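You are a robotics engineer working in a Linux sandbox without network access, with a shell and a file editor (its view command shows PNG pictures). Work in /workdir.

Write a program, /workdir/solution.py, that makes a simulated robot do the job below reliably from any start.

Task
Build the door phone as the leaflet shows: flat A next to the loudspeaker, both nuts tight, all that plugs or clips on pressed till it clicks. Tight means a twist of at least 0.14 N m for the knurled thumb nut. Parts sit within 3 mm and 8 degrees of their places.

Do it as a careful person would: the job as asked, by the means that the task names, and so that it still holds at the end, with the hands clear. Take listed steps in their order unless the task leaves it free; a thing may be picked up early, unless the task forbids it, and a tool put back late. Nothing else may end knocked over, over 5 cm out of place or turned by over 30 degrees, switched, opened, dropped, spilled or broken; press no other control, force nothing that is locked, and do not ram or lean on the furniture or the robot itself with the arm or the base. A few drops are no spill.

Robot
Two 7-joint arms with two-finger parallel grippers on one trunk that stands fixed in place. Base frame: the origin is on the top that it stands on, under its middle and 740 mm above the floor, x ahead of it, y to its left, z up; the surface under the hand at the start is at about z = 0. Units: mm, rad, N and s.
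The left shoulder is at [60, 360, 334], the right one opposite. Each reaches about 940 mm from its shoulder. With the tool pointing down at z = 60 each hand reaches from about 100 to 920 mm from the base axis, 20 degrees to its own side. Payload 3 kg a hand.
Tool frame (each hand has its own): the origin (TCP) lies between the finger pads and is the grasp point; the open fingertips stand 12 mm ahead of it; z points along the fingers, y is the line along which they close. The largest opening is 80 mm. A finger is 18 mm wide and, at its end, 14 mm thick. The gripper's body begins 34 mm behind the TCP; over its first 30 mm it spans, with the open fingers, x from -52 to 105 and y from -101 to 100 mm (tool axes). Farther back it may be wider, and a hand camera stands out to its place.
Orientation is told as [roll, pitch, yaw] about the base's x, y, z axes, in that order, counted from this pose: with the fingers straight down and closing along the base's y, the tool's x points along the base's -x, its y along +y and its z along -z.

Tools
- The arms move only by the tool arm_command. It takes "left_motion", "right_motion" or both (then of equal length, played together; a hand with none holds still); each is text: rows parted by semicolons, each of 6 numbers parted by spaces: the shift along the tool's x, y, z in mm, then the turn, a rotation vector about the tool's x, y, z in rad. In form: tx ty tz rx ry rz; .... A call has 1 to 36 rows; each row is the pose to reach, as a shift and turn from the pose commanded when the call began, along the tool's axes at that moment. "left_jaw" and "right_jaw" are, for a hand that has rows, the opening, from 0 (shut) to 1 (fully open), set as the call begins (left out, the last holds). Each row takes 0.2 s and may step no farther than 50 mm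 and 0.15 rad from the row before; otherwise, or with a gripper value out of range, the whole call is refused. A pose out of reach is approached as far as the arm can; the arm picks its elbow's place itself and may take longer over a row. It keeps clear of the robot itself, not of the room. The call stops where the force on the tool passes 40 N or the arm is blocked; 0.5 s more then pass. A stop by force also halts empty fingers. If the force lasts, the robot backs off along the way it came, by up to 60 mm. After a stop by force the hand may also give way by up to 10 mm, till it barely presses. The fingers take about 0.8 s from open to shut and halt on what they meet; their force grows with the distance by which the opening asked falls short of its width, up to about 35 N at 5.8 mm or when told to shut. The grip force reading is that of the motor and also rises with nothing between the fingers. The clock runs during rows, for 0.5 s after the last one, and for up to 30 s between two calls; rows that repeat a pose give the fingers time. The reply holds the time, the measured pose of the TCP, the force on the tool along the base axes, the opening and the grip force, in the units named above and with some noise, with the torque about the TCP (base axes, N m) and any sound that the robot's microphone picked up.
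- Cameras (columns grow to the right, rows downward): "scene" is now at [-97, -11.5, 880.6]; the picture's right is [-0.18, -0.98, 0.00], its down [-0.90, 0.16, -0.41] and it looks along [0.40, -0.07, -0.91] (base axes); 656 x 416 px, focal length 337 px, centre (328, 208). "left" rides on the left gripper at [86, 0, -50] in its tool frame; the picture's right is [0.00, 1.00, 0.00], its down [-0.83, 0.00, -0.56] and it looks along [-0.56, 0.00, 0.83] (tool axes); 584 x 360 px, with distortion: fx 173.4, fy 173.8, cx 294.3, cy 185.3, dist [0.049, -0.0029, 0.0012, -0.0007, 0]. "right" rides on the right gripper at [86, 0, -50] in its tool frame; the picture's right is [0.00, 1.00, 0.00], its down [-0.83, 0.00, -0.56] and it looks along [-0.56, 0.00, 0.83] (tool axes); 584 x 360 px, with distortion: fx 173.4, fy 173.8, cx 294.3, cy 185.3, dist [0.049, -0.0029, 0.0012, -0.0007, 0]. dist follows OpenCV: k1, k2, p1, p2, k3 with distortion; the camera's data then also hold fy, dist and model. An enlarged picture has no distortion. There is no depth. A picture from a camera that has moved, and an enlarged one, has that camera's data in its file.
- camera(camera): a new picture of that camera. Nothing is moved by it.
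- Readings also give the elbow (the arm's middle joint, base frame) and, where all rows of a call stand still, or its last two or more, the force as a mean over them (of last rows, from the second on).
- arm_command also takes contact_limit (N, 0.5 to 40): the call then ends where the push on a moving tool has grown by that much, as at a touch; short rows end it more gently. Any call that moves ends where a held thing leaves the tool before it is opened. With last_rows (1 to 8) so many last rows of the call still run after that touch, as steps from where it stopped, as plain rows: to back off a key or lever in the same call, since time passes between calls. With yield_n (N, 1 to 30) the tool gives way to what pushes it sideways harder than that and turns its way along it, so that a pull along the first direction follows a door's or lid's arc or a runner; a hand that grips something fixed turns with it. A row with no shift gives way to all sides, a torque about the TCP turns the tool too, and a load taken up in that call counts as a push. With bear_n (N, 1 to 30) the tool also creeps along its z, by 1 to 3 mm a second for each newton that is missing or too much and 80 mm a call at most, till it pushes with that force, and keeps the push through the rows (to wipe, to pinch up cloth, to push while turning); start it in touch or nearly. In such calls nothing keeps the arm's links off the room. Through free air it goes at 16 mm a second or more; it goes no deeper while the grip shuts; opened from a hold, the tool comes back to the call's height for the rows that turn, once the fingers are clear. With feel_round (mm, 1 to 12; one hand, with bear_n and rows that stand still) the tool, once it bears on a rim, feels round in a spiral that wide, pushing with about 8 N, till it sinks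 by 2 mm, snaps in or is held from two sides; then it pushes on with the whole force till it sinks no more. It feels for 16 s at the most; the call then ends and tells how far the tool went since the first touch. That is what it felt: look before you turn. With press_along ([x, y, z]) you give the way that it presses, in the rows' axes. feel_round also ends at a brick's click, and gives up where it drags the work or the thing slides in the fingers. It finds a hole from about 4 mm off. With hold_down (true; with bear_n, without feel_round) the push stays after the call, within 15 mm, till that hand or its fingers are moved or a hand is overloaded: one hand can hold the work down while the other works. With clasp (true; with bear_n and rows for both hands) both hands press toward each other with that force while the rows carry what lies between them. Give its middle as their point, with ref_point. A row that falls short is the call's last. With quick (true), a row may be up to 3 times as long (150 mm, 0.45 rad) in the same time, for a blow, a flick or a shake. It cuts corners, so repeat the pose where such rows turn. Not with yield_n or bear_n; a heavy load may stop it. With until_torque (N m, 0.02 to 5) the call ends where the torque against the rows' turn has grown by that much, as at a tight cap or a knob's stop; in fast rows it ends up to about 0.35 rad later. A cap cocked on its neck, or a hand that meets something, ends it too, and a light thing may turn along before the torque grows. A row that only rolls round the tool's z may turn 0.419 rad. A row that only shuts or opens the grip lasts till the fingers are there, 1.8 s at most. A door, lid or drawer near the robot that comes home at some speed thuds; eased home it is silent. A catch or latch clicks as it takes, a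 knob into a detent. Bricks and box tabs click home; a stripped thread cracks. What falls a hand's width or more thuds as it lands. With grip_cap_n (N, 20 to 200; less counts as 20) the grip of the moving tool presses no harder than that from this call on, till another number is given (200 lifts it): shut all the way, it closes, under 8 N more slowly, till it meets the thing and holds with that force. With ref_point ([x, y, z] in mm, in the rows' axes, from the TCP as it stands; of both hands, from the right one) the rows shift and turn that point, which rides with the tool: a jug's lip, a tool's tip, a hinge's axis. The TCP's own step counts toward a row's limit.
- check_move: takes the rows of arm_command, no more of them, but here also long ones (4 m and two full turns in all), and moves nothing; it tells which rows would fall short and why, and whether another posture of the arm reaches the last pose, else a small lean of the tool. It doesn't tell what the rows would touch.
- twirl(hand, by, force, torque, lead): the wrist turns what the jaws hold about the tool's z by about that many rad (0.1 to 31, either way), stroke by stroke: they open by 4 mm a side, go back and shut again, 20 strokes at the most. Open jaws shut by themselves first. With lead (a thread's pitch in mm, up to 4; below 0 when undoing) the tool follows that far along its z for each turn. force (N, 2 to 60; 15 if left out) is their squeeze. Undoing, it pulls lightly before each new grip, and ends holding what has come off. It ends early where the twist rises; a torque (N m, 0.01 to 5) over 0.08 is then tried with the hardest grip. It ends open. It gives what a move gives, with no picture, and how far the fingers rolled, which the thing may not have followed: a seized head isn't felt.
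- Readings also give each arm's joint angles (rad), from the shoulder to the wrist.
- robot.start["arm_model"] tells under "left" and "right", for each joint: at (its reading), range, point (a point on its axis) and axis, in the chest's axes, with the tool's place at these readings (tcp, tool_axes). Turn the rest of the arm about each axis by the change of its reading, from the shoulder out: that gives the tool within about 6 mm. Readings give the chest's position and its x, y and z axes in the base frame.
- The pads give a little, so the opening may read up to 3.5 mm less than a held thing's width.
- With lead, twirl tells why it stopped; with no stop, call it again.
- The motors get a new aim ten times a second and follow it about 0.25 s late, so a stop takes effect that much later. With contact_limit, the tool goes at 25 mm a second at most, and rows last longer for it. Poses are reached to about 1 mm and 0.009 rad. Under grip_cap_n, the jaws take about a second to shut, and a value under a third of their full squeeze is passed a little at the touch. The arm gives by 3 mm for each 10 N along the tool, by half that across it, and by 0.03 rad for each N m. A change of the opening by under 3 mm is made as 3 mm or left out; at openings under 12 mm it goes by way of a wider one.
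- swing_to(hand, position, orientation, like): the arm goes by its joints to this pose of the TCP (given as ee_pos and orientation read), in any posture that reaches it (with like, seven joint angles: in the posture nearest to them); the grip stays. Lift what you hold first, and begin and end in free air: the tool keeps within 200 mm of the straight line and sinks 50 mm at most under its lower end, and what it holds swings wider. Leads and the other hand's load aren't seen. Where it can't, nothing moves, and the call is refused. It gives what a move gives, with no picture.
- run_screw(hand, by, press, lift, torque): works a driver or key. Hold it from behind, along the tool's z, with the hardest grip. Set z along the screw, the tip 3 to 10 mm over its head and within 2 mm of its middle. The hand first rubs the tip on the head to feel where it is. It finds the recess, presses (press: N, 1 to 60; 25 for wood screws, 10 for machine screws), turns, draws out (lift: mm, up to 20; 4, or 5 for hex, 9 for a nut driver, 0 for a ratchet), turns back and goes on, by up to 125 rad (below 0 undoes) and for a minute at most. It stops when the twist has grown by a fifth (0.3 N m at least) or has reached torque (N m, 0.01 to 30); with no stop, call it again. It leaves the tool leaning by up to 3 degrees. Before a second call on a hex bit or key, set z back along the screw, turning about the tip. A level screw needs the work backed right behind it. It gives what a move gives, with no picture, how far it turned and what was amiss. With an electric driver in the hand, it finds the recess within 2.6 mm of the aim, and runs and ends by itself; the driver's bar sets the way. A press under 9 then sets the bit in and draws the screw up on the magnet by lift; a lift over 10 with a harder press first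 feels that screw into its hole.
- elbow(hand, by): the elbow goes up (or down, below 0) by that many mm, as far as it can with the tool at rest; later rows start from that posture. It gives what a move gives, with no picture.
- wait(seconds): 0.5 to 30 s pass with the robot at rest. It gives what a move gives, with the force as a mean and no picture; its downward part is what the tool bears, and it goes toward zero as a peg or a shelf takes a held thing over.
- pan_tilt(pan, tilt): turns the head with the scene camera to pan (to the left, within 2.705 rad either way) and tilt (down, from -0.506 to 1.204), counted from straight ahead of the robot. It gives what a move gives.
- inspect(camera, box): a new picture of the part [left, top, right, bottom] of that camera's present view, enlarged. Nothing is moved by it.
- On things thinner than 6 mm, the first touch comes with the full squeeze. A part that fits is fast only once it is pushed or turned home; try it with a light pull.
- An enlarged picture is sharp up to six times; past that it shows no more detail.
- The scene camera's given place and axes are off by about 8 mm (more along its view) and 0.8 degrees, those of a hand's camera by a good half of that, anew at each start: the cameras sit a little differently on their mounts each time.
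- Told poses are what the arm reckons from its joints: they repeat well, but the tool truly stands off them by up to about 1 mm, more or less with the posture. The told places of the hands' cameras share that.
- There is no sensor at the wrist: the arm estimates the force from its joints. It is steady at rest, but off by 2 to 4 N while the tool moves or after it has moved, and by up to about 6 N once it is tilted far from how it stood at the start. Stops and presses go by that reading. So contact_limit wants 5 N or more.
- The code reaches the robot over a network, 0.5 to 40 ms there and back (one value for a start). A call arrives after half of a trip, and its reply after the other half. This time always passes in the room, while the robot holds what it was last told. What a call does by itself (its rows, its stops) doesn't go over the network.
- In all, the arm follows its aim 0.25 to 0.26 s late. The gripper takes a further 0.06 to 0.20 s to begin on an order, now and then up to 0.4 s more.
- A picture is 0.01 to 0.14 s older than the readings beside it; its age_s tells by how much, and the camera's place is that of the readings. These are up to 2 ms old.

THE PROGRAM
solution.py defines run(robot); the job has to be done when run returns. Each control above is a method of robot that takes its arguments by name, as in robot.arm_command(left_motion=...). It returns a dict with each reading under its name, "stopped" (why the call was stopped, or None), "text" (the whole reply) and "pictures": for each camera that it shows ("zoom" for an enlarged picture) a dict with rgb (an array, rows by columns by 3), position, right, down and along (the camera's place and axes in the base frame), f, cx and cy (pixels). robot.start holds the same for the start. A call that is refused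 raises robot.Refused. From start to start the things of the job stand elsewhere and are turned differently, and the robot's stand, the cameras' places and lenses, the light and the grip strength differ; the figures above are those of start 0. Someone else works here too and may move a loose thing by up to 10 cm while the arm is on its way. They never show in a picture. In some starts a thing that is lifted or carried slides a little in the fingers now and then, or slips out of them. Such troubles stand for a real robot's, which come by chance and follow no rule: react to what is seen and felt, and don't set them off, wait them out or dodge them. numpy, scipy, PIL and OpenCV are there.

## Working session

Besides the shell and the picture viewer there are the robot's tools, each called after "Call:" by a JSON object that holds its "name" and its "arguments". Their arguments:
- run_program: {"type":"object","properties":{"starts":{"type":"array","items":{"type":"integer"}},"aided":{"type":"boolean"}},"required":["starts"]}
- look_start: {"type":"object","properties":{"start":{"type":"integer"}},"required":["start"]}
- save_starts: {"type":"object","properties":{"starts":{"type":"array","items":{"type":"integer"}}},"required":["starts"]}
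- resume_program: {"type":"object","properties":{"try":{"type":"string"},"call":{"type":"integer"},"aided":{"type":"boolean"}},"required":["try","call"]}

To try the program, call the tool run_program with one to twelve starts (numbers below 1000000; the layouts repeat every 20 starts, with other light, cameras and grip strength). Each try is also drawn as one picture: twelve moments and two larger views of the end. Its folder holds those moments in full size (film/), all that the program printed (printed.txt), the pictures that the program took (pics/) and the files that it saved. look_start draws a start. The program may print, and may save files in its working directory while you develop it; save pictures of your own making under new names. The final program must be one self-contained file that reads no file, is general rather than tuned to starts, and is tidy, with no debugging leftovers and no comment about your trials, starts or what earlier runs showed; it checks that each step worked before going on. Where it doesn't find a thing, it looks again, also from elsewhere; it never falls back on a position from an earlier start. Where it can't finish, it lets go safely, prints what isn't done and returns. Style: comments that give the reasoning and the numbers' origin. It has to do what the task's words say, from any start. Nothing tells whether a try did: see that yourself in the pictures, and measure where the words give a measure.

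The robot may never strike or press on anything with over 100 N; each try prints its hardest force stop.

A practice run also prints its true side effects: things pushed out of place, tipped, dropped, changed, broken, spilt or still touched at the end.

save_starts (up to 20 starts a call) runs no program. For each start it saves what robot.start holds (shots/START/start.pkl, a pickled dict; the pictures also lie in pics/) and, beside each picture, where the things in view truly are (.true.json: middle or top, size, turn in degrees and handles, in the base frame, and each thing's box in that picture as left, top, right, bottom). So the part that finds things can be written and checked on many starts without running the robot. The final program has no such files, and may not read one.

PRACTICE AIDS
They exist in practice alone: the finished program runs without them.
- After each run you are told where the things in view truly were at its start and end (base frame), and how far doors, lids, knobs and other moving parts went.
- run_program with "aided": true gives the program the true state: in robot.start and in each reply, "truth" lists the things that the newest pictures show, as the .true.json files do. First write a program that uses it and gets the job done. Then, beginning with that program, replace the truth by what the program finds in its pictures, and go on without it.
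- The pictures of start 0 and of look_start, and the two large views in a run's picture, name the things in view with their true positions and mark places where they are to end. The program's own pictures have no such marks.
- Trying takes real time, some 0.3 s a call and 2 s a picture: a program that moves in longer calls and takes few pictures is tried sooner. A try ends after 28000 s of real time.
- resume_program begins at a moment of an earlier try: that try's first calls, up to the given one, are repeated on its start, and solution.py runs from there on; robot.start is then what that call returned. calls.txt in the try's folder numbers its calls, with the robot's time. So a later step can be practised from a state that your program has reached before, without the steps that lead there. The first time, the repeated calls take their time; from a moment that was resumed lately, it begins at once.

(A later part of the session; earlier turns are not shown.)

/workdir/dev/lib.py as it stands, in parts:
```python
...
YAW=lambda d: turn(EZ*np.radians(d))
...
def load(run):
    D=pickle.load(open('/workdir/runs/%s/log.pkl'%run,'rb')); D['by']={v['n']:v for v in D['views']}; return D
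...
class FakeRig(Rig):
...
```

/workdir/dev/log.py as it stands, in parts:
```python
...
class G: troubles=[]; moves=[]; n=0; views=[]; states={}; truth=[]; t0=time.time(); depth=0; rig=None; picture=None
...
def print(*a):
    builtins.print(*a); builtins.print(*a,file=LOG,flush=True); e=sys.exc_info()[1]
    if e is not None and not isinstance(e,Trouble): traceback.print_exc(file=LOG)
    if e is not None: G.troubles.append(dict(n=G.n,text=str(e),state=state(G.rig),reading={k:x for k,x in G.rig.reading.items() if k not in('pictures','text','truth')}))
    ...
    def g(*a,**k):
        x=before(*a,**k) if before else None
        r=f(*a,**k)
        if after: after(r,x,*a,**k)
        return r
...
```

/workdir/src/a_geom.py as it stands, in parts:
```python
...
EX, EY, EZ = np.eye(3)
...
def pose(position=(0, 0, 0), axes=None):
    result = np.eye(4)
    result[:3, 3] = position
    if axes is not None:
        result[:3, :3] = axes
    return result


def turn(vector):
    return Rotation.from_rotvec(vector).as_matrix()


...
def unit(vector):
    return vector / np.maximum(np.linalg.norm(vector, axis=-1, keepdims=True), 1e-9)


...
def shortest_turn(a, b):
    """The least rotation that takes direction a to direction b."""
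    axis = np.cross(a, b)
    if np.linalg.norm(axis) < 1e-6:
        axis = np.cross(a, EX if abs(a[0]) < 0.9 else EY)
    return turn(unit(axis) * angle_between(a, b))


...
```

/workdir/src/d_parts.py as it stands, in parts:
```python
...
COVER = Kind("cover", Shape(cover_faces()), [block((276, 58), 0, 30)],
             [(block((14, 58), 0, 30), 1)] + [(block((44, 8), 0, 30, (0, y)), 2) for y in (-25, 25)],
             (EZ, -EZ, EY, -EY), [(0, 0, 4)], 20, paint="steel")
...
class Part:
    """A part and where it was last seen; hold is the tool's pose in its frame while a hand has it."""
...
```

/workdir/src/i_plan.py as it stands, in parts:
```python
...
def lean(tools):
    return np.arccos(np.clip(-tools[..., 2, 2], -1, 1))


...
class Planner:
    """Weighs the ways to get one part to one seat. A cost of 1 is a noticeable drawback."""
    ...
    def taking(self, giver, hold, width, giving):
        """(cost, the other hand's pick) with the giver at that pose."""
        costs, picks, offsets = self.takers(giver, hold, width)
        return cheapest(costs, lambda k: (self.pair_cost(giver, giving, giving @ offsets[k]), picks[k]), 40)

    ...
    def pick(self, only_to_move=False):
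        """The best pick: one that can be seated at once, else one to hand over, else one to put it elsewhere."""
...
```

```bash
cd /workdir/dev; export OPENBLAS_NUM_THREADS=1; cat > t54.py <<'EOF'
from lib import *
for run,n,mid,yaw,up in (('045_start127',633,[438,95,24],-86,None),('045_start129',493,[433,86,24],-89,None),('045_start133',456,[177,-19,21],-80,[.11,-.02,-.99]),('045_start134',555,[441,79,26],-72,None),('045_start127',633,[438,95,38],-86,'side'),('045_start127',633,[438,95,38],94,'side')):
    D=load(run); v=D['by'][n]; rig=FakeRig(v['state'],v['reading']); rig.robot=None
    try: rig.start=D['start']
    except Exception: pass
    A=YAW(yaw)@turn(EX*np.pi)
    if up=='side': A=YAW(yaw)@turn(EX*np.pi/2)
    elif up: A=shortest_turn(-EZ,unit(np.array(up)))@A
    F=pose(np.array(mid)-A@COVER.shape.middle,A); part=Part(COVER,F,.7); rig.scene.loose=[p for p in rig.scene.loose if p.kind is not COVER]+[part]
    t=time.time(); pl=Planner(rig,part,COVER.seats[0]); pk=pl.pick(); print(run,up,'%.0fs'%(time.time()-t),flush=True)
    if pk is None: print('  NONE'); continue
    T=F@pk.tool; print('  ',pk.hand,'hold',pk.hold[:3,3].round(),'z',pk.hold[:3,2].round(2),'y',pk.hold[:3,1].round(2),'w',pk.width,'tool',T[:3,3].round(),'lean %d'%np.degrees(lean(T)))
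    for name in ('seating','handing','setting_down'):
        t=time.time(); c,g=getattr(pl,name)(pk.hand,pk.hold,pk.width); print('   ',name,'%.1f'%c,None if g is None else (g[:3,3].round(),g[:3,2].round(2)),'%.0fs'%(time.time()-t))
        if name=='handing' and g is not None:
            c,p2=pl.taking(pk.hand,pk.hold,pk.width,g); print('      taker %.1f'%c,p2.hand,p2.hold[:3,3].round(),p2.hold[:3,2].round(2),p2.hold[:3,1].round(2),p2.width)
EOF
python3 t54.py; cat ../src/k_handle.py
```

```text
045_start127 None 13s
   left hold [4. 0. 0.] z [-0.26  0.    0.97] y [ 0. -1.  0.] w 58.0 tool [438.  91.  39.] lean 15
    seating inf None 0s
    handing 4.2 (array([372.,  80., 249.]), array([-0.  , -0.99,  0.17])) 0s
      taker 2.8 right [ 3.  0. 31.] [-0.  0. -1.] [ 0. -1.  0.] 58.0
    setting_down 5.4 (array([442.,  84.,  39.]), array([ 0.  , -0.26, -0.97])) 0s
045_start129 None 11s
   right hold [-5.  0. -0.] z [0.5  0.   0.87] y [0. 1. 0.] w 58.0 tool [433.  91.  39.] lean 30
    seating inf None 0s
    handing 3.8 (array([373., 168., 250.]), array([-0.12,  0.97, -0.23])) 0s
      taker 2.2 left [-0.  0. 32.] [ 0.  0. -1.] [0. 1. 0.] 58.0
    setting_down 4.8 (array([442., 134.,  40.]), array([-0.  ,  0.5 , -0.86])) 0s
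045_start133 [0.11, -0.02, -0.99] 18s
   left hold [ 2.  0. -4.] z [-0.71  0.    0.71] y [ 0. -1.  0.] w 58.0 tool [175. -21.  40.] lean 42
    seating inf None 0s
    handing 4.9 (array([320.,  31., 249.]), array([-0.19, -0.92, -0.33])) 0s
      taker 3.3 right [ 0.  0. 31.] [-0.  0. -1.] [ 0. -1.  0.] 58.0
    setting_down 6.5 (array([390., 123.,  43.]), array([-0.  , -0.71, -0.71])) 0s
045_start134 None 17s
   left hold [0. 0. 1.] z [-0.  0.  1.] y [0. 1. 0.] w 58.0 tool [441.  79.  40.] lean 0
    seating inf None 0s
    handing 4.2 (array([371.,  30., 250.]), array([ 0.  , -0.96,  0.3 ])) 0s
      taker 2.8 right [ 0.  0. 31.] [-0.  0. -1.] [ 0. -1.  0.] 58.0
    setting_down 3.1 (array([471.,  30.,  39.]), array([-0.,  0., -1.])) 0s
045_start127 side 4s
   right hold [-22.  32.  15.] z [ 0.71 -0.71  0.  ] y [0. 0. 1.] w 30.0 tool [437. 117.  70.] lean 44
    seating inf None 0s
    handing 3.4 (array([372., 170., 249.]), array([ 0.34,  0.62, -0.71])) 0s
      taker 1.8 left [ 6.  0. 32.] [ 0.  0. -1.] [0. 1. 0.] 58.0
    setting_down 6.8 (array([442.,  88.,  70.]), array([-0.  ,  0.71, -0.71])) 0s
045_start127 side 4s
   left hold [-22.  32.  15.] z [ 0.71 -0.71  0.  ] y [0. 0. 1.] w 30.0 tool [439.  73.  70.] lean 44
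    seating inf None 0s
    handing 3.4 (array([372.,  80., 249.]), array([-0.34, -0.71, -0.62])) 0s
      taker 1.8 right [ 6.  0. 32.] [-0.  0. -1.] [ 0. -1.  0.] 58.0
    setting_down 6.3 (array([442.,  88.,  70.]), array([-0.  ,  0.71, -0.71])) 0s


# ---------------------------------------------------------------------------
# Handling: taking, handing over, setting down and seating a part
# ---------------------------------------------------------------------------

LIGHT_PUSH, FIRM_PUSH = 12.0, 33.0  # N; push fits take up to 25 N, and the arm stops by itself at 40 N
NUT_SIZE, NUT_PITCH, NUT_RUN = 20.0, 1.0, 4.5  # mm; the thread takes this far above the cover
NUT_TWIST = 0.2  # N m; the 0.14 asked for, and what the wrist's estimate may be off by


@contextlib.contextmanager
def noting_failure(scene, hand, target):
    """Keeps in mind a pose at which something went wrong, so that the next plan differs."""
    try:
        yield
    except Trouble as trouble:
        if not isinstance(trouble, Slipped):
            scene.failed.append((hand, target))
        raise


def close_on(rig, part, pick):
    """From the standoff, feel the way to the part and grip it."""
    hand, target = pick.hand, part.frame @ pick.spin @ pick.tool
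    rig.move(hand, backed_off(target, STANDOFF - 5))
    free = rig.force(hand)
    if rig.feel(hand, target):
        rig.ease_off(hand, free, target[:3, 2], 0.6)
    if not differs(rig.tool(hand), target, 3, 0.05):
        rig.grip(hand, 0)
        # The pads give by a good millimetre.
        if abs(rig.opening(hand) + 1.2 - pick.width) < 2.5:
            found = inverse(part.frame @ pick.spin) @ rig.tool(hand)
            part.hand, part.width, part.hold = hand, pick.width, pose(found[:3, 3], pick.hold[:3, :3])
            rig.held = part
            return
        rig.grip(hand, pick.opening)
    rig.slide(hand, backed_off(rig.tool(hand), STANDOFF))
    raise Trouble(f"the {hand} hand didn't get hold of the {part.kind.name}")


def take(rig, planner, only_to_move=False):
    """Pick a part up. It is looked at from above and again just before the grip, as it may be moved at any time."""
    scene, part, looked = rig.scene, planner.part, False
    if part.misses == 2 and scene.over_phone(part.middle):
        part.misses = 0
        raise Cramped(f"the {part.kind.name} is wedged in the phone")
    for _ in range(5):
        pick, planned, close = planner.pick(only_to_move), part.frame, False
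        if pick:
            hand, target = pick.hand, planned @ pick.spin @ pick.tool
            close = looked and not differs(rig.tool(hand), backed_off(target, HOVER), 80, 0.4)
            with noting_failure(scene, hand, target):
                if close:
                    rig.move(hand, backed_off(target, STANDOFF), opening=pick.opening)
                else:
                    rig.travel(hand, backed_off(target, HOVER))
        elif looked:
            raise Cramped(f"there is no way to take the {part.kind.name} where it lies")
        else:
            hand = watch(rig, part.middle, 190)
            target = rig.tool(hand)
        with noting_failure(scene, hand, target):
            # What is seen again and again but never felt is taken for a trick of the light.
            if part.misses == 3 or not look_at(rig, hand, part, afresh=not close):
                scene.mistaken.append(part)
                scene.lose(part)
                raise Trouble(f"the {part.kind.name} isn't where it seemed to be")
            if close and not differs(planned, part.frame, 2.5, 0.12):
                part.misses += 1
                close_on(rig, part, pick)
                break
        looked = True
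    else:
        raise Trouble(f"the {part.kind.name} looks different each time")
    scene.loose.remove(part)
    part.misses = 0
    # Straight up out of a nest first.
    rig.slide(hand, shifted(rig.tool(hand), (NEST_HEIGHT + 4) * EZ), 6)
    rig.slide(hand, backed_off(rig.tool(hand), STANDOFF))
    look_in_hand(rig)


def make_room(rig, planner):
    """For a part that the fingers can't get at: take a neighbour away, else shove the part itself."""
    scene, part = rig.scene, planner.part
    own = Blocks(placed_blocks(part.frame, part.kind.blocks))
    plates = [step for step in scene.seated if step[0] in PLATES]
    if plates and part.kind is PUSH and scene.over_phone(part.middle):
        # It has fallen in between the name plates, which only stand in their sockets.
        scene.mark_loose(*min(plates, key=lambda step: np.linalg.norm(place(scene.chassis, step[1]) - part.middle)))
    for other in sorted(scene.loose, key=lambda other: np.linalg.norm(other.middle - part.middle)):
        # An opened finger takes up about 25 mm.
        if other is not part and not other.made_way and own.gap(placed_balls(other.frame, outline(other.kind))) < 25:
            other.made_way = True
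            with contextlib.suppress(Cramped):
                return take(rig, Planner(rig, other, other.kind.seats[0]), only_to_move=True)
    cost, move = planner.shoving()
    if cost == np.inf:
        scene.mistaken.append(part)
        scene.lose(part)
        raise Trouble(f"the {part.kind.name} can't be shoved either")
    hand, tool, shift = move
    # Whatever comes of it, the same shove shouldn't be needed twice.
    scene.failed.append((hand, tool))
    rig.travel(hand, backed_off(tool, STANDOFF))
    rig.grip(hand, 0)
    free = rig.force(hand)
    if not rig.feel(hand, tool):
        if tool[2, 3] - FINGERTIP > place(part.frame, part.kind.shape.corners)[:, 2].max():
            rig.slide(hand, shifted(tool, shift - 3 * EZ), SLOW, bear_n=LIGHT_PUSH)
            rig.ease_off(hand, free, -EZ)
        else:
            rig.feel(hand, shifted(tool, shift), LIGHT_PUSH)
    part.frame = shifted(part.frame, (rig.tool(hand) - tool)[:3, 3] * [1, 1, 0])
    scene.lose(part)
    rig.slide(hand, backed_off(shifted(rig.tool(hand), -2 * unit(shift)), STANDOFF), 12)


def let_go(rig):
    part, rig.held = rig.held, None
    part.frame = rig.tool(part.hand) @ inverse(part.hold)
    rig.scene.loose.append(part)
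    rig.grip(part.hand, part.width + LET_GO)
    rig.slide(part.hand, backed_off(rig.tool(part.hand), STANDOFF), 12)


def set_down(rig, planner, target):
    hand = planner.part.hand
    rig.travel(hand, shifted(target, 35 * EZ))
    free = rig.force(hand)
    if rig.feel(hand, shifted(target, -1.5 * EZ)):
        rig.ease_off(hand, free, -EZ)
    let_go(rig)


def hand_over(rig, planner, giving):
    part, giver = rig.held, rig.held.hand
    rig.travel(giver, giving)
    look_in_hand(rig)
    cost, pick = planner.taking(giver, part.hold, part.width, rig.tool(giver))
    if cost == np.inf:
        raise Trouble(f"the other hand can't get at the {part.kind.name} as it is held")
    taker, shape = pick.hand, part.kind.shape
    rig.travel(taker, backed_off(part.frame @ pick.tool, HOVER), other=rig.joints(giver))
    look_in_hand(rig)
    rig.move(taker, backed_off(part.frame @ pick.tool, STANDOFF), opening=pick.opening)
    # The two arms disagree by up to 2 mm, so the taker goes by its own camera.
    view = rig.view(taker, part.middle, shape.radius + 14)
    view.explain(view.screens)
    starts = [part.frame, best_placings(shape, view, [part.frame], grid_shifts(4, 0.5, view.frame[:3, :3]), 1, 0.4)[0][1]]
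    fit = max((fit_edges(shape, start, view, leeway(start, np.eye(3), [1.0] * 3, [0.03] * 3)) for start in starts),
              key=lambda fit: fit.found)
    part.frame = fit.frame if fit.found > 0.4 else part.frame
    opening = part.width + 2 * LET_GO
    try:
        close_on(rig, part, pick)
    except Trouble:
        rig.slide(taker, backed_off(rig.tool(taker), STANDOFF))
        raise
    rig.grip(giver, opening)
    rig.move(giver, backed_off(rig.tool(giver), HOVER), 15)
    look_in_hand(rig)


def line_up(rig, planner, seated):
    """Bring the held part over its seat. Returns the tool's pose with the part at home, or None if that has to wait."""
    scene, part = rig.scene, rig.held
    hand, kind = part.hand, part.kind
    spin = inverse(scene.seat_frame(planner.seat)) @ seated

    def over(height):
        return shifted(scene.seat_frame(planner.seat) @ spin @ part.hold, height * EZ)

    # The cover would hide the whole chassis from the camera, so it waits beside it.
    aside = 100 * scene.chassis[:3, 1] * (kind is COVER)
    high = shifted(over(kind.entry + 30), aside)
    if differs(rig.tool(hand), high, 60, 0.3):
        rig.travel(hand, high)
    else:
        rig.move(hand, high)
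    look_in_hand(rig)
    # If an end of it hangs 6 mm lower than was thought, it has to be levelled and looked at again first.
    sags = differs(high, shifted(over(kind.entry + 30), aside), 20, 6 / kind.shape.radius)
    if sags or planner.seating(hand, part.hold, part.width, seated)[0] == np.inf:
        return None
    view = rig.view(hand, place(scene.chassis, [*planner.seat[:2], planner.seat[2] + 10]), 40 + kind.shape.radius / 2)
    view.screens.append((kind.shape, part.frame))
    measure_chassis(rig, view)
    if kind is COVER:
        check_seated(rig, hand, view)
    rig.move(hand, over(kind.entry + 30))
    if rig.feel(hand, over(kind.entry + 8)):
        raise Trouble(f"something is in the way of the {kind.name}")
    # Part and socket in one picture: what the camera and the arm are off by cancels out.
    view = rig.view(hand, place(rig.tool(hand) @ inverse(part.hold), [0, 0, 3]), kind.shape.radius + 22)
    measure_hold(rig, view)
    if kind is not COVER:
        measure_chassis(rig, view)
    return over(0)


def insert(rig, home):
    """Lower the held part into its seat with a light push; tells whether it went in."""
    hand, kind = rig.held.hand, rig.held.kind
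    free = rig.force(hand)

    def is_in(left=kind.catch):
        # Heights in the hand are good to about 1 mm. Sunk more than 4.5 mm aside, it is beside its socket.
        x, y, z = (rig.tool(hand) - home)[:3, 3]
        return z < left + 1.4 and np.hypot(x, y) < 4.5

    # The joints stick by up to 0.7 mm; each stage makes up for what the last one missed.
    for height in (kind.entry + 4, kind.entry + 1, -1.5):
        if rig.feel(hand, shifted(home, height * EZ)):
            break
    if not is_in():
        rig.press(hand, free, LIGHT_PUSH, home)
    # Feeling round helps on the socket's rim; higher up, something else is in the way.
    if not is_in() and is_in(kind.entry + 1.5):
        rig.ease_off(hand, free, -EZ)
        rig.rows(hand, np.zeros((4, 6)), bear_n=LIGHT_PUSH, feel_round=2.5, press_along=(-rig.tool(hand)[2, :3]).tolist())
    went_in = is_in()
    if went_in and kind is not NUT:
        rig.press(hand, free, FIRM_PUSH if kind.clicks else LIGHT_PUSH, home)
    rig.ease_off(hand, free, -EZ)
    return went_in


def press_home(rig, kind, seat):
    """Press on a part with the fingertips, if it slid in the grip before it clicked."""
    scene = rig.scene
    # The hood has no lid, so the fingers stand on its side walls. Else they line up with the phone, clear of the plates.
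    x, opening, yaw = (-7, 48, 0) if kind is HOOD else (0, 0, np.pi / 2)
    top = scene.seat_frame(seat) @ pose([x, 0, kind.shape.corners[:, 2].max() + FINGERTIP], DOWN)
    room = Blocks(scene.blocks())
    hand, home = min(itertools.product(HANDS, (yawed(top, yaw), yawed(top, yaw - np.pi))),
                     key=lambda option: rig.posture(*option, room)[0])
    rig.travel(hand, shifted(home, 30 * EZ))
    rig.grip(hand, opening)
    free = rig.force(hand)
    rig.feel(hand, shifted(home, -EZ))
    rig.press(hand, free, FIRM_PUSH, home)
    rig.ease_off(hand, free, -EZ)
    rig.slide(hand, shifted(home, STANDOFF * EZ))
    return hand


def tighten(rig, hand, seat):
    """Run down a nut that stands on its stud, and tighten it; tells whether it came up firm after its full run."""
    # The fingertips stay 2 mm above the lens, which stands 6 mm above the cover: they hold the nut's top 7 mm.
    lowest = place(rig.scene.seat_frame(seat), [0, 0, 8 + FINGERTIP])
    rig.grip(hand, NUT_SIZE + 2 * LET_GO)
    height, rolled, firm = NUT_RUN, 0, 0
    # The twist is only an estimate, so it has to rise twice running.
    for _ in range(7):
        rig.move(hand, pose(lowest + height * EZ, rig.tool(hand)[:3, :3]), 6)
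        angle = 3 if firm else 20
        # The hand follows the nut down as far as it may; a stroke's worth beyond that the arm gives.
        lead = float(np.clip(height / (angle / (2 * np.pi)), 0.1, NUT_PITCH))
        reply = rig.call("twirl", hand=hand, by=angle, force=30, torque=NUT_TWIST, lead=lead)
        rolled, firm = rolled + reply["fingers rolled"], (firm + 1) * ("the twist" in reply["text"])
        height = max(height - lead * reply["fingers rolled"] / (2 * np.pi), 0)
        if firm == 2 or rig.opening(hand) < NUT_SIZE - 4:
            break
    # Last, a turn with the hardest grip: the pads slip on the knurl at about 0.22 N m, which spares the thread.
    rig.move(hand, pose(lowest, rig.tool(hand)[:3, :3]), 6, opening=NUT_SIZE + 2 * LET_GO)
    rig.grip(hand, 0)
    rig.rows(hand, [[0, 0, 0, 0, 0, angle] for angle in (0.1, 0.2, 0.3, 0.4, 0.5, 0.5)])
    rig.grip(hand, NUT_SIZE + 2 * LET_GO)
    rig.slide(hand, backed_off(rig.tool(hand), STANDOFF), 12)
    return firm == 2 and rolled > 2 * np.pi * NUT_RUN / NUT_PITCH


def unscrew(rig, hand, part, seat):
    """Take a nut off its stud again. It is never just pulled, as that would lift the whole phone."""
    rig.feel(hand, pose(place(rig.scene.seat_frame(seat), [0, 0, 10 + FINGERTIP]), rig.tool(hand)[:3, :3]))
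    for _ in range(4):
        rig.call("twirl", hand=hand, by=-20, force=35, lead=-NUT_PITCH)
        # It ends open, unless it holds what has come off.
        if rig.opening(hand) < NUT_SIZE + 2:
            break
    if abs(rig.opening(hand) - NUT_SIZE) < 3:
        rig.scene.loose.remove(part)
        rig.held, part.hand, part.hold = part, hand, pose([0, 0, 7 + FINGERTIP], DOWN)
    else:
        rig.scene.lose(part)
    rig.slide(hand, backed_off(rig.tool(hand), STANDOFF), 6)
    if rig.held:
        look_in_hand(rig)


def seen_seated(scene, part, seat, view):
    """Does the picture show the part in its seat? Its frame is brought up to date."""
    home = spun_toward(part.kind, scene.seat_frame(seat), view.eye - part.middle)
    seen = fitted_in_phone(scene, part.kind, home, view)
    part.frame, part.score = seen.frame, seen.score
    return seen.score > 0.3 and not differs(home, seen.frame, 2.2, 0.09)


def sits_right(rig, hand, part, seat):
    """Take a close look whether a part is in its seat."""
    scene, kind, before = rig.scene, part.kind, rig.scene.seated
    view = rig.view(hand, place(scene.seat_frame(seat), kind.shape.middle), min(kind.shape.radius + 28, 110))
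    if rig.held:
        view.screens.append((rig.held.kind.shape, rig.held.frame))
    scene.seated += ((kind, seat),)
    with contextlib.suppress(Trouble):
        measure_chassis(rig, view)
    scene.seated = before
    return seen_seated(scene, part, seat, view)


def check_seated(rig, hand, view):
    """Before the cover hides them: a part that has been knocked out of its seat counts as loose again."""
    scene = rig.scene
    for kind, seat in scene.seated:
        points = place(scene.seat_frame(seat), kind.shape.points)
        # It takes about a sixth of a part's edges to judge it by.
        if (view.inside(view.project(points)) & view.clear(points)).mean() > 0.15:
            part = scene.mark_loose(kind, seat)
            if not seen_seated(scene, part, seat, view) and not sits_right(rig, hand, part, seat):
                raise Trouble(f"the {kind.name} has come out of its seat")
            scene.mark_seated(part, seat)


def seat_part(rig, planner, target):
    """Put the held part in its seat, make it fast and check it. It stays in the hand if it has to be taken otherwise."""
    scene, part, seat = rig.scene, rig.held, planner.seat
    hand, kind = part.hand, part.kind
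    home = line_up(rig, planner, target @ inverse(part.hold))
    if home is None:
        return
    clicks = rig.clicks
    if not insert(rig, home):
        rig.slide(hand, shifted(home, (kind.entry + 20) * EZ), 12)
        look_in_hand(rig)
        raise Trouble(f"the {kind.name} didn't go in")
    if kind is NUT:
        rig.held, part.frame = None, scene.seat_frame(seat)
        scene.loose.append(part)
        fast = tighten(rig, hand, seat)
    else:
        let_go(rig)
        for _ in range(2):
            if kind.clicks and rig.clicks <= clicks:
                hand = press_home(rig, kind, seat)
        fast = rig.clicks > clicks
    # What has clicked or come up firm can only be in its place, whatever a picture seems to show.
    if not sits_right(rig, hand, part, seat) and not fast:
        if kind is NUT:
            unscrew(rig, hand, part, seat)
        raise Trouble(f"the {kind.name} doesn't sit right")
    if kind.clicks and not fast:
        raise Trouble(f"the {kind.name} didn't click")
    scene.mark_seated(part, seat)
```

```bash
cd /workdir; cat /tmp/drop1.py; cat dev/x_drop.py; cat dev/mk.sh; grep -n "def about" -A10 src/a_geom.py; grep -n "PLAN" runs/045_*/log.txt
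```

```text
SEED=2; ODDS={'':0.15,'cover':1.0,'rain hood':0.5,'thumb nut':.3,'lens bezel':.5}
# dev only: let go of held parts at random moments, to test the recovery
import random
G.rnd=None; G.plan={}; G.held_calls=0; G.last_step=-1
_call2=Rig.call
def _d(self,name,**a):
    if G.rnd is None:
        G.rnd=random.Random(int(self.robot.start['pictures']['scene']['rgb'].sum())+SEED)
        G.plan={k:G.rnd.randint(*{COVER:(2,4),PUSH:(1,9)}.get(kind,(1,5))) for k,(kind,_) in enumerate(STEPS) if G.rnd.random()<ODDS.get(kind.name,ODDS[''])}
        say('PLAN drops',{STEPS[k][0].name+str(k):n for k,n in G.plan.items()})
    step=len(self.scene.seated)
    if step!=G.last_step: G.last_step,G.held_calls=step,0
    p=self.held
    if p and step in G.plan and name in('arm_command','swing_to') and not any(k in a for k in('contact_limit','bear_n','left_jaw','right_jaw')) and self.tool(p.hand)[2,3]>60 \
            and np.linalg.norm(self.tool('left')[:3,3]-self.tool('right')[:3,3])>60:
        G.held_calls+=1
        if G.held_calls>=G.plan[step]:
            del G.plan[step]; h=p.hand
            if p.kind is COVER and self.tool(h)[2,3]>85:
                U=G.rnd.uniform; T=self.tool(h); T=pose(place(self.scene.chassis,[U(-25,25),U(-25,25),U(90,130)]),turn(EZ*U(-.35,.35))@T[:3,:3]); way=step_between(self.tool(h),T)
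                _call2(self,'arm_command',**{h+'_motion':';'.join(' '.join('%.4f'%x for x in way*(k+1)/10) for k in range(10))}); a=None
            say('DROP',p.kind.name,self.tool(h)[:3,3].round()); z='0 0 0 0 0 0'
            _call2(self,'arm_command',**{h+'_motion':';'.join([z]*5),h+'_jaw':min(1,(p.width+14)/80)})
            _call2(self,'arm_command',**{h+'_motion':';'.join([z]*5),h+'_jaw':0})
            if a is None: return _call2(self,'wait',seconds=.5)
    return _call2(self,name,**a)
Rig.call=_d
# mk.sh [LIMIT] [RUN CALL]: build solution.py with the dev wrapper
cd /workdir; echo "LIMIT=${1:-99}" > /tmp/opt.py; [ -n "$2" ] && echo "RESUME=('$2',$3)" >> /tmp/opt.py
python3 dev/build.py /tmp/opt.py dev/log.py $EXTRA && python3 -m pyflakes solution.py 2>/dev/null | head; wc -l solution.py
runs/045_start127/log.txt:1:   0    0 PLAN drops {'camera module0': 2, 'fob reader2': 5, 'bell push6': 5, 'cover9': 2, 'thumb nut10': 1, 'rain hood13': 3}
runs/045_start128/log.txt:1:   0    0 PLAN drops {'name plate B4': 2, 'cover9': 2, 'lens bezel12': 3}
runs/045_start129/log.txt:1:   0    0 PLAN drops {'bell push8': 5, 'cover9': 3, 'thumb nut11': 1, 'rain hood13': 2}
runs/045_start130/log.txt:1:   0    0 PLAN drops {'fob reader2': 3, 'cover9': 4, 'thumb nut10': 3}
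runs/045_start131/log.txt:1:   0    0 PLAN drops {'cover9': 4, 'rain hood13': 5}
runs/045_start132/log.txt:1:   0    0 PLAN drops {'name plate A3': 2, 'name plate C5': 1, 'cover9': 2, 'rain hood13': 1}
runs/045_start133/log.txt:1:   0    0 PLAN drops {'cover9': 3}
runs/045_start134/log.txt:1:   0    0 PLAN drops {'name plate A3': 4, 'name plate C5': 4, 'cover9': 2, 'thumb nut11': 1}
```

```bash
cd /workdir; grep -n -B3 -A3 "looks different\|isn't where" runs/045_start131/log.txt | cut -c1-170 | head -80; cat src/f_rig.py
```

```text
147- 384  534 look l True True 0.64 [ 337.8 -221.6   15.6] moved 0.3 err[-0.2 -0.6 -0.4] tilt 89/90
148- 388  542 look l True True 0.60 [ 338.  -221.8   15.5] moved 0.3 err[ 0.  -0.8 -0.5] tilt 89/90
149- 392  550 look l True True 0.65 [ 337.7 -221.8   15.6] moved 0.3 err[-0.3 -0.8 -0.4] tilt 89/90
150:bell push: the bell push looks different each time
151- 392  550 == take bell push (853s)
152- 397  561 look l True True 0.59 [ 337.7 -221.6   15.5] moved 0.2 err[-0.3 -0.6 -0.5] tilt 89/90
153- 401  568 look l True True 0.64 [ 337.6 -221.5   15.6] moved 0.2 err[-0.4 -0.5 -0.4] tilt 89/90
154- 405  576 look l True True 0.58 [ 337.8 -221.8   15.5] moved 0.3 err[-0.2 -0.8 -0.5] tilt 89/90
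155- 409  586 look l True True 0.63 [ 337.9 -221.8   15.6] moved 0.1 err[-0.1 -0.8 -0.4] tilt 89/90
156- 414  594 look l True True 0.62 [ 337.9 -221.6   15.5] moved 0.2 err[-0.1 -0.6 -0.5] tilt 89/90
157:bell push: the bell push looks different each time
158- 414  594 == take bell push (894s)
159- 419  603 look l True True 0.65 [ 338.1 -222.    15.6] moved 0.4 err[ 0.1 -1.  -0.4] tilt 89/90
160- 421  605 look l False True 0.63 [ 337.9 -221.5   15.7] moved 0.5 err[-0.1 -0.5 -0.3] tilt 89/90
--
267- 688 1380 == take rain hood (2326s)
268- 690 1408 look r True True 0.45 [336.7 -50.5  75.9] moved 15.1 err[  -3.3 -239.5   35.9] tilt 4/0 yaw 90/-90
269- 692 1410 look r False False 0.45 [336.7 -50.5  75.9] moved 0.0 err[  -3.3 -239.5   35.9] tilt 4/0 yaw 90/-90
270:rain hood: the rain hood isn't where it seemed to be
271- 692 1410 == hunt  (2349s)
272- 694 1412 == look_into_phone  (2351s)
273- 714 1426 survey: missing ['rain hood'] low []
274- 714 1426 == look_into_phone  (2400s)
275- 718 1449 == take rain hood (2418s)
276- 722 1468 look l True False 0.46 [341.4 214.3  31.1] moved 0.0 err[ 1.4 25.3 -8.9] tilt 125/0 yaw 86/-90
277:rain hood: the rain hood isn't where it seemed to be
278- 722 1468 == hunt  (2449s)
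279- 725 1471 == look_into_phone  (2452s)
280- 744 1481 survey: missing ['rain hood'] low []


# ---------------------------------------------------------------------------
# Moving the robot and taking its pictures
# ---------------------------------------------------------------------------

SWING_HEIGHT = 150.0  # a swing may sink by 50 mm, and the tallest part is 61 mm high
HOVER, STANDOFF = 95.0, 45.0  # from where a hand takes its first and its last look before it grips
STIFFNESS = 3.3  # N for each mm that the arm gives along the tool
FAST, SLOW = 45.0, 3.0  # mm a row; a touch at the slow pace stays far under 100 N
TOUCH = 7.0  # N; the force reading wanders by up to 4 N while the arm moves
PARKED = {hand: pose([360, 400 * side, 600], DOWN) for hand, side in HANDS.items()}


class Trouble(Exception):
    """A step didn't go as planned."""


class Refused(Trouble):
    """The robot turned a call down, and nothing moved."""


class Slipped(Trouble):
    """A part has fallen out of the fingers."""


class Cramped(Trouble):
    """The fingers have no room beside a part."""


def told_frame(picture):
    axes = np.c_[picture["right"], picture["down"], picture["along"]]
    return pose(picture["position"], Rotation.from_matrix(axes).as_matrix())


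def backed_off(tool, distance):
    return shifted(tool, -distance * tool[:3, 2])


def raised(tool, height):
    """The tool drawn back along its fingers to at least that height."""
    return backed_off(tool, max(height - tool[2, 3], 0) / max(-tool[2, 2], 0.6))


class Rig:
    """The robot, with what it last read and what its hands hold."""

    def __init__(self, robot, scene):
        self.robot, self.scene, self.reading = robot, scene, robot.start
        self.held = None
        self.clicks = 0
        self.lenses = {name: robot.start["pictures"][name] for name in ("scene", *HANDS)}
        self.told_mounts = {hand: inverse(self.tool(hand)) @ told_frame(self.lenses[hand]) for hand in HANDS}
        self.corrections = {hand: np.eye(4) for hand in HANDS}  # of the cameras' mounts, in the tool's frame
        self.gains = {hand: np.ones(3, np.float32) for hand in HANDS}  # of the cameras' red, green and blue

    def call(self, name, **arguments):
        try:
            reply = getattr(self.robot, name)(**arguments)
        except self.robot.Refused as refusal:
            raise Refused(f"the robot refused: {refusal}") from None
        if "left_ee_pos" in reply:
            self.reading = reply
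        # A catch snaps as it takes and pops as it lets go.
        heard = "".join(line for line in reply["text"].splitlines() if line.startswith("heard"))
        self.clicks += heard.count("snap") - heard.count("pop")
        return reply

    def tool(self, hand):
        axes = Rotation.from_euler("xyz", self.reading[hand + "_orientation"]).as_matrix() @ DOWN
        return pose(self.reading[hand + "_ee_pos"], axes)

    def joints(self, hand):
        return np.array(self.reading[hand + "_joint angles"])

    def opening(self, hand):
        return self.reading[hand + "_gripper_width"]

    def force(self, hand):
        return np.array(self.reading[hand + "_wrist_force"])

    def check_hold(self):
        part = self.held
        if part and self.opening(part.hand) < part.width - min(3, part.width / 2):
            self.held, part.frame = None, self.tool(part.hand) @ inverse(part.hold)
            self.scene.lose(part)
            raise Slipped(f"the {part.kind.name} slipped out of the fingers")

    def rows(self, hand, steps, opening=None, **options):
        if opening is not None:
            options[hand + "_jaw"] = float(np.clip(opening / FULL_OPENING, 0, 1))
        options[hand + "_motion"] = ";".join(" ".join(f"{x:.4f}" for x in step) for step in steps)
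        reply = self.call("arm_command", **options)
        self.check_hold()
        return reply

    def grip(self, hand, opening):
        """Set the jaws and wait for them."""
        self.rows(hand, np.zeros((3, 6)), opening)

    def slide(self, hand, target, pace=FAST, **options):
        """Go straight toward a pose; tells whether a force stopped the hand on its way."""
        for _ in range(4):
            way = step_between(self.tool(hand), target)
            count = int(max(np.linalg.norm(way[:3]) / pace, np.linalg.norm(way[3:]) / 0.14)) + 1
            reply = self.rows(hand, [way * (k + 1) / count for k in range(min(count, 36))], **options)
            if reply["stopped"] or count <= 36:
                break
        return bool(reply["stopped"])

    def move(self, hand, target, pace=FAST, **options):
        """Go straight to a pose through free air."""
        for allowed in (0.8, 4):
            if self.slide(hand, target, pace, **options):
                break
            if not differs(self.tool(hand), target, allowed, allowed / 80):
                return
        raise Trouble(f"the {hand} hand didn't get to {target[:3, 3].round()}")

    def feel(self, hand, target, limit=TOUCH):
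        """Go slowly toward a pose; tells whether the hand touched something."""
        return self.slide(hand, target, SLOW, contact_limit=limit)

    def creep(self, hand, shift):
        step = np.r_[shift @ self.tool(hand)[:3, :3], 0, 0, 0]
        return self.rows(hand, [step / 2, step, step, step])

    def press(self, hand, free, force, home):
        """Push down in steps till that force is reached or something clicks; free is the force read before the touch."""
        clicks = self.clicks
        for _ in range(8):
            missing = force - (self.force(hand) - free)[2]
            # Once the hand is well below where it should end, the part is sliding between the pads.
            if missing < 2 or self.clicks > clicks or self.tool(hand)[2, 3] < home[2, 3] - 2:
                return
            if self.creep(hand, -EZ * min(missing / (STIFFNESS + 0.5), 2.5))["stopped"]:
                return

    def ease_off(self, hand, free, direction, clearance=0.0):
        """Take back a push: after a touch the arm's aim lies deeper than the hand, by as much as the arm gives."""
        push = -(self.force(hand) - free) @ direction
        if push > 3 or clearance:
            self.creep(hand, -direction * (max(push, 0) / STIFFNESS + clearance))

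    def posture(self, hand, tool, room, near=None, other=None):
        """(cost, joints) for a pose, with the other arm parked unless its joints are given."""
        other_arm = parked_balls(OTHER[hand]) if other is None else obstacle(OTHER[hand], other)
        return best_posture(hand, tool, room, other_arm, near)

    def load_balls(self, hand):
        """The fingers and what they hold, in the tool's frame."""
        balls = FINGER_BEADS
        if self.held and self.held.hand == hand:
            balls = np.vstack([balls, as_balls(place(inverse(self.held.hold), self.held.kind.shape.points[::20]))])
        return balls

    def swing(self, hand, joints):
        """Go to a posture by the joints; tells whether the controller agreed to it."""
        tool = arm_balls(hand, joints)[3][0]
        angles = Rotation.from_matrix(tool[:3, :3] @ DOWN).as_euler("xyz")
        try:
            reply = self.call("swing_to", hand=hand, position=tool[:3, 3].tolist(), orientation=angles.tolist(),
                              like=joints.tolist())
        except Refused:
            return False
        self.check_hold()
        if reply["stopped"]:
            raise Trouble(f"the {hand} arm was stopped in a swing")
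        return True

    def go_by_joints(self, hand, joints):
        """Swings keep a wider margin from the robot than rows do, so rows take over where a swing is refused."""
        start = self.joints(hand)
        for hop in np.linspace(start, joints, int(np.abs(joints - start).max() / 0.6) + 2)[1:]:
            if self.swing(hand, joints):
                return
            if not self.swing(hand, hop):
                self.move(hand, arm_balls(hand, hop)[3][0])

    def travel(self, hand, target, other=None):
        """Up, over by a swing of the joints, and down to a pose in free air."""
        if other is None:
            self.park(OTHER[hand])
        self.swing_over(hand, target, other)

    def swing_over(self, hand, target, other):
        # Parts that weren't seen yet may stand anywhere on the table.
        room, above = Blocks(self.scene.blocks() + [block((4000, 4000), 0, 40)]), raised(target, SWING_HEIGHT)
        if self.tool(hand)[2, 3] < SWING_HEIGHT - 5:
            self.slide(hand, raised(self.tool(hand), SWING_HEIGHT))
        load, idle = self.load_balls(hand), OTHER[hand]
        other_arm = np.vstack([obstacle(idle, self.joints(idle)), placed_balls(self.tool(idle), self.load_balls(idle))])
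        ends = [self.posture(hand, above, room, near, other)[1] for near in (None, self.joints(hand))]
        passages = [Passage(hand, self.joints(hand), end, load, room, other_arm) for end in ends if end is not None]
        route = next(filter(None, (passage.route(effort) for effort in range(4) for passage in passages)), None)
        if route is None:
            raise Trouble(f"the {hand} arm finds no way to {target[:3, 3].round()}")
        for joints in route:
            self.go_by_joints(hand, joints)
        if differs(self.tool(hand), target, 8, 0.04):
            self.move(hand, target)

    def park(self, hand):
        if np.linalg.norm(self.tool(hand)[:3, 3] - PARKED[hand][:3, 3]) > 10:
            self.swing_over(hand, PARKED[hand], self.joints(OTHER[hand]))

    def camera_mount(self, hand):
        return self.corrections[hand] @ self.told_mounts[hand]

    def view(self, camera, point, half):
        """An enlarged picture that reaches so many mm above and below that point."""
        lens = self.lenses[camera]
        whole = View(lens, self.tool(camera) @ self.camera_mount(camera) if camera in HANDS else told_frame(lens))
        # Enlarging past six times shows no more.
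        zoom = np.clip(whole.size[1] / (2 * half * whole.scale(point)), 1, 6)
        size = whole.size / zoom
        corner = np.clip(whole.project(point) - size / 2, 0, whole.size - size)
        box = np.round(np.r_[corner, corner + size]).astype(int).tolist()
        picture = self.call("inspect", camera=camera, box=box)["pictures"]["zoom"]
        if camera not in HANDS:
            return View(picture, told_frame(picture))
        tool = self.tool(camera)
        view = View(picture, tool @ self.corrections[camera] @ inverse(tool) @ told_frame(picture))
        view.rgb *= self.gains[camera]
        view.screens = [(finger_shape(self.opening(hand)), self.tool(hand)) for hand in HANDS
                        if np.linalg.norm(self.tool(hand)[:3, 3] - tool[:3, 3]) < 150]
        return view


@functools.lru_cache(maxsize=None)
def parked_balls(hand):
    joints = best_posture(hand, PARKED[hand], Blocks([TABLE]), TRUNK[:1])[1]
    return obstacle(hand, joints)
```

```bash
cd /workdir; sed -n 128,175p runs/045_start131/log.txt | cut -c1-150; echo ...; sed -n 245,300p runs/045_start131/log.txt | cut -c1-150; grep -n -A9 "^def about" src/*.py; grep -n -A8 "^def differs" src/*.py
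```

```text
 338  465 == hand_over bell push (757s)
 341  471 hold 0.78 change [-0.54 -0.04  0.15  0.    0.   -0.  ] err[-0.3 -0.9  0.1] tilt 51/51
 343  474 hold 0.71 change [ 0.25  0.13  0.05 -0.    0.   -0.  ] err[-0.2 -0.6  0.2] tilt 51/51
 349  481 gripped r w11.5/13 open +10.0 lean 50/0 [-0.    0.   30.75]
 353  486 hold 0.83 change [-0.38  0.09  0.35 -0.    0.   -0.  ] err[-0.7 -1.  -0.2] tilt 50/51
 353  486 == seat_part bell push (782s)
 357  493 hold 0.80 change [ 0.03 -0.17 -0.5   0.   -0.   -0.  ] err[-0.4 -1.6  0.5] tilt 0/2
 358  493 chassis [340.22  79.12   8.39] change [ 0.17 -0.29 -1.09] 0.92/553
 361  496 hold 0.80 change [ 0.62 -0.89 -0.52  0.01 -0.01  0.  ] err[ 0.2 -1.9 -0.1] tilt 1/2
 361  496 chassis [340.4   79.03   9.28] change [0.09 0.19 0.88] 0.91/406
 364  500 > arm_c r [324.4  56.7  53.2] F [ 1.2 -1.9  2.1] stopped in row 4 (right hand): TOUCH, as far along as the tool got
 366  503 > arm_c r [324.7  56.5  51.5] F [-1.1 -7.1 13. ] heard: snap
 366  503 pressed 33.0 F [-2.1 -7.4 12.1] left -0.8
 367  504 inserted True [ 1.07 -0.24 -0.66] miss [0.4 0.3] [-0.1 -0.2] [-0.1 -0.5] [ 0.8 -0.1]
 370  507 chassis [340.38  79.36   8.95] change [-0.33 -0.03 -0.33] 0.92/472
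 370  507 SITS True 0.74 [-0.03 -0.33  0.87] err[-0.8 -1.5  0.9] tilt 1/0
 370  507 == take bell push (816s)
 375  517 look l True True 0.62 [ 337.8 -221.6   15.6] moved 0.5 err[-0.2 -0.6 -0.4] tilt 89/90
 380  527 look l True True 0.60 [ 338.  -221.9   15.5] moved 0.4 err[ 0.  -0.9 -0.5] tilt 89/90
 384  534 look l True True 0.64 [ 337.8 -221.6   15.6] moved 0.3 err[-0.2 -0.6 -0.4] tilt 89/90
 388  542 look l True True 0.60 [ 338.  -221.8   15.5] moved 0.3 err[ 0.  -0.8 -0.5] tilt 89/90
 392  550 look l True True 0.65 [ 337.7 -221.8   15.6] moved 0.3 err[-0.3 -0.8 -0.4] tilt 89/90
bell push: the bell push looks different each time
 392  550 == take bell push (853s)
 397  561 look l True True 0.59 [ 337.7 -221.6   15.5] moved 0.2 err[-0.3 -0.6 -0.5] tilt 89/90
 401  568 look l True True 0.64 [ 337.6 -221.5   15.6] moved 0.2 err[-0.4 -0.5 -0.4] tilt 89/90
 405  576 look l True True 0.58 [ 337.8 -221.8   15.5] moved 0.3 err[-0.2 -0.8 -0.5] tilt 89/90
 409  586 look l True True 0.63 [ 337.9 -221.8   15.6] moved 0.1 err[-0.1 -0.8 -0.4] tilt 89/90
 414  594 look l True True 0.62 [ 337.9 -221.6   15.5] moved 0.2 err[-0.1 -0.6 -0.5] tilt 89/90
bell push: the bell push looks different each time
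 414  594 == take bell push (894s)
 419  603 look l True True 0.65 [ 338.1 -222.    15.6] moved 0.4 err[ 0.1 -1.  -0.4] tilt 89/90
 421  605 look l False True 0.63 [ 337.9 -221.5   15.7] moved 0.5 err[-0.1 -0.5 -0.3] tilt 89/90
 425  611 gripped l w24.8/26 open +9.0 lean 16/90 [ -8.   -11.25  13.  ]
 428  613 hold 0.81 change [-1.06  0.8  -0.26  0.06  0.03 -0.03] err[ 0.3 -0.3  0.2] tilt 92/90
 428  613 == set_down bell push (914s)
 432  622 > arm_c l [ 470.2 -213.2   26.6] F [1.2 0.2 0.5] stopped in row 13 (left hand): TOUCH, as far along as the tool got
 434  624 == take bell push (927s)
 438  632 look l True True 0.56 [ 469.4 -220.3   15.6] moved 0.4 err[-0.6 -0.3 -0.4] tilt 89/90
 441  634 look l False True 0.53 [ 469.  -220.5   15.6] moved 0.4 err[-1.  -0.5 -0.4] tilt 89/90
 445  641 gripped l w11.3/13 open +12.0 lean 0/90 [-8.25  0.    6.5 ]
 448  643 hold 0.92 change [ 0.54 -0.39  0.56 -0.    0.    0.  ] err[-1.1 -0.2 -0.6] tilt 89/90
 448  643 == hand_over bell push (947s)
 451  649 hold 0.88 change [-0.13 -0.4   0.4   0.    0.    0.  ] err[-1.3  0.1  0.1] tilt 52/52
 453  651 hold 0.87 change [-0.07  0.09  0.12  0.    0.    0.  ] err[-1.3 -0.8 -0.3] tilt 52/52
 459  659 gripped r w11.0/13 open +10.0 lean 51/0 [-0.   -0.   31.75]
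 463  663 hold 0.79 change [ 0.04 -0.43 -0.04 -0.   -0.    0.  ] err[-0.3 -0.3  0.4] tilt 51/52
 463  663 == seat_part bell push (971s)
...
 615 1280 chassis [340.19  80.57   7.8 ] change [ 0.21 -0.11 -0.01] 0.92/273
 618 1284 hold 0.84 change [-0.03  0.04 -0.03 -0.    0.    0.  ] err[ 0.7 -0.9 -0.3] tilt 0/0
 618 1284 chassis [340.4   80.49   8.33] change [0.08 0.21 0.53] 0.78/173
 621 1287 > arm_c l [342.9 168.7  62.9] F [1.7 2.  2.3] stopped in row 3 (left hand): TOUCH, as far along as the tool got
 625 1292 > arm_c l [343.4 168.3  61.3] F [-2.4  8.  28.6] heard: snap
 625 1292 pressed 33.0 F [-4.4  8.1 28.9] left 0.3
 626 1294 inserted True [ 0.53 -0.28  0.43] miss [ 0.2 -0.5] [-0.3 -0.3] [0.7 0.3] [0.3 0.1]
 629 1296 chassis [340.17  80.66   8.15] change [-0.17 -0.24 -0.18] 0.94/238
 629 1296 SITS True 0.79 [0.39 0.5  0.97] err[-0.1 -0.7  0. ] tilt 0/0
 629 1296 == take rain hood (2176s)
 633 1308 look r True True 0.65 [455.7 331.3  34.3] moved 1.0 err[-0.3 -0.7 -0.7] tilt 0/0 yaw -27/-27
 635 1310 look r False True 0.68 [456.1 331.3  34.3] moved 0.3 err[ 0.1 -0.7 -0.7] tilt 0/0 yaw -27/-27
 638 1316 gripped r w64.1/65 open +12.0 lean 0/0 [-11.     0.    54.25]
 641 1318 hold 0.89 change [-0.18  0.61  0.42  0.01  0.01 -0.  ] err[-0.5 -0.1 -0.6] tilt 0/0 yaw -27/-27
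 641 1318 == seat_part rain hood (2202s)
 643 1321 DROP rain hood [341. 201. 150.]
rain hood: the rain hood slipped out of the fingers
 646 1326 == hunt  (2211s)
 649 1329 == look_into_phone  (2214s)
 669 1343 survey: missing ['rain hood'] low []
 669 1343 == look_into_phone  (2248s)
 688 1380 survey: missing [] low []
 688 1380 == take rain hood (2326s)
 690 1408 look r True True 0.45 [336.7 -50.5  75.9] moved 15.1 err[  -3.3 -239.5   35.9] tilt 4/0 yaw 90/-90
 692 1410 look r False False 0.45 [336.7 -50.5  75.9] moved 0.0 err[  -3.3 -239.5   35.9] tilt 4/0 yaw 90/-90
rain hood: the rain hood isn't where it seemed to be
 692 1410 == hunt  (2349s)
 694 1412 == look_into_phone  (2351s)
 714 1426 survey: missing ['rain hood'] low []
 714 1426 == look_into_phone  (2400s)
 718 1449 == take rain hood (2418s)
 722 1468 look l True False 0.46 [341.4 214.3  31.1] moved 0.0 err[ 1.4 25.3 -8.9] tilt 125/0 yaw 86/-90
rain hood: the rain hood isn't where it seemed to be
 722 1468 == hunt  (2449s)
 725 1471 == look_into_phone  (2452s)
 744 1481 survey: missing ['rain hood'] low []
 744 1481 == look_into_phone  (2491s)
 763 1526 survey: missing [] low [('rain hood', 0.47)]
 763 1526 == take rain hood (2565s)
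 766 1563 look l True True 0.60 [342.  189.4  40. ] moved 35.8 err[ 2.   0.4 -0. ] tilt 1/0 yaw -90/-90
 769 1572 look r True True 0.73 [339.9 188.5  39.6] moved 2.4 err[-0.1 -0.5 -0.4] tilt 0/0 yaw -90/-90
 771 1574 look r False True 0.78 [340.2 188.   40.1] moved 0.8 err[ 0.2 -1.   0.1] tilt 0/0 yaw -90/-90
 775 1581 gripped r w64.1/65 open +12.0 lean 0/0 [-11.     0.    54.25]
 778 1582 hold 0.84 change [-1.18  0.22  0.06 -0.01  0.01 -0.  ] err[-0.6 -1.2 -0.7] tilt 0/1 yaw -90/-90
 778 1582 == seat_part rain hood (2653s)
 780 1583 hold 0.82 change [ 0.26  0.25 -0.16 -0.   -0.    0.  ] err[-0.4 -1.3 -0.4] tilt 0/1 yaw -90/-90
 781 1583 chassis [340.08  79.87   8.4 ] change [ 0.78 -0.08  0.25] 0.98/196
 784 1587 hold 0.79 change [-0.21  0.08  0.02  0.   -0.   -0.  ] err[-0.6 -1.5 -0.3] tilt 0/1 yaw -89/-90
 784 1587 chassis [340.13  79.72   8.69] change [0.16 0.05 0.28] 0.95/195
 787 1592 > arm_c r [340.1 198.9  67.8] F [-0.6  1.9  0.8] stopped in row 11 (right hand): TOUCH, as far along as the tool got
 791 1598 > arm_c r [340.1 198.5  66.2] F [-3.4 -6.8 18. ] heard: snap
 791 1598 pressed 33.0 F [-3.6 -8.2 18.9] left -0.1
 792 1599 inserted True [ 0.23 -0.15 -0.02] miss [-0.3  0.3] [-0.3 -0.3] [0.2 0.3] [0.1 0.2]
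 795 1602 chassis [340.2   80.52   7.81] change [-0.81  0.07 -0.87] 0.96/206
 795 1602 SITS True 0.74 [ 0.42 -0.38  0.87] err[-0.6 -0.8 -0.6] tilt 0/0 yaw -89/-90
The door phone is built.
src/e_arm.py:26:def about(axis, angles):
src/e_arm.py-27-    """Rotations about y (axis 1) or z (axis 2), one for each angle."""
src/e_arm.py-28-    i, j = (axis + 1) % 3, (axis + 2) % 3
src/e_arm.py-29-    result = np.zeros(np.shape(angles) + (3, 3))
src/e_arm.py-30-    result[..., axis, axis] = 1
src/e_arm.py-31-    result[..., i, i] = result[..., j, j] = np.cos(angles)
src/e_arm.py-32-    result[..., j, i] = np.sin(angles)
src/e_arm.py-33-    result[..., i, j] = -np.sin(angles)
src/e_arm.py-34-    return result
src/e_arm.py-35-
src/a_geom.py:66:def differs(one, other, shift, angle):
src/a_geom.py-67-    step = step_between(one, other)
src/a_geom.py-68-    return np.linalg.norm(step[:3]) > shift or np.linalg.norm(step[3:]) > angle
src/a_geom.py-69-
src/a_geom.py-70-
src/a_geom.py-71-def unit(vector):
src/a_geom.py-72-    return vector / np.maximum(np.linalg.norm(vector, axis=-1, keepdims=True), 1e-9)
src/a_geom.py-73-
src/a_geom.py-74-
```

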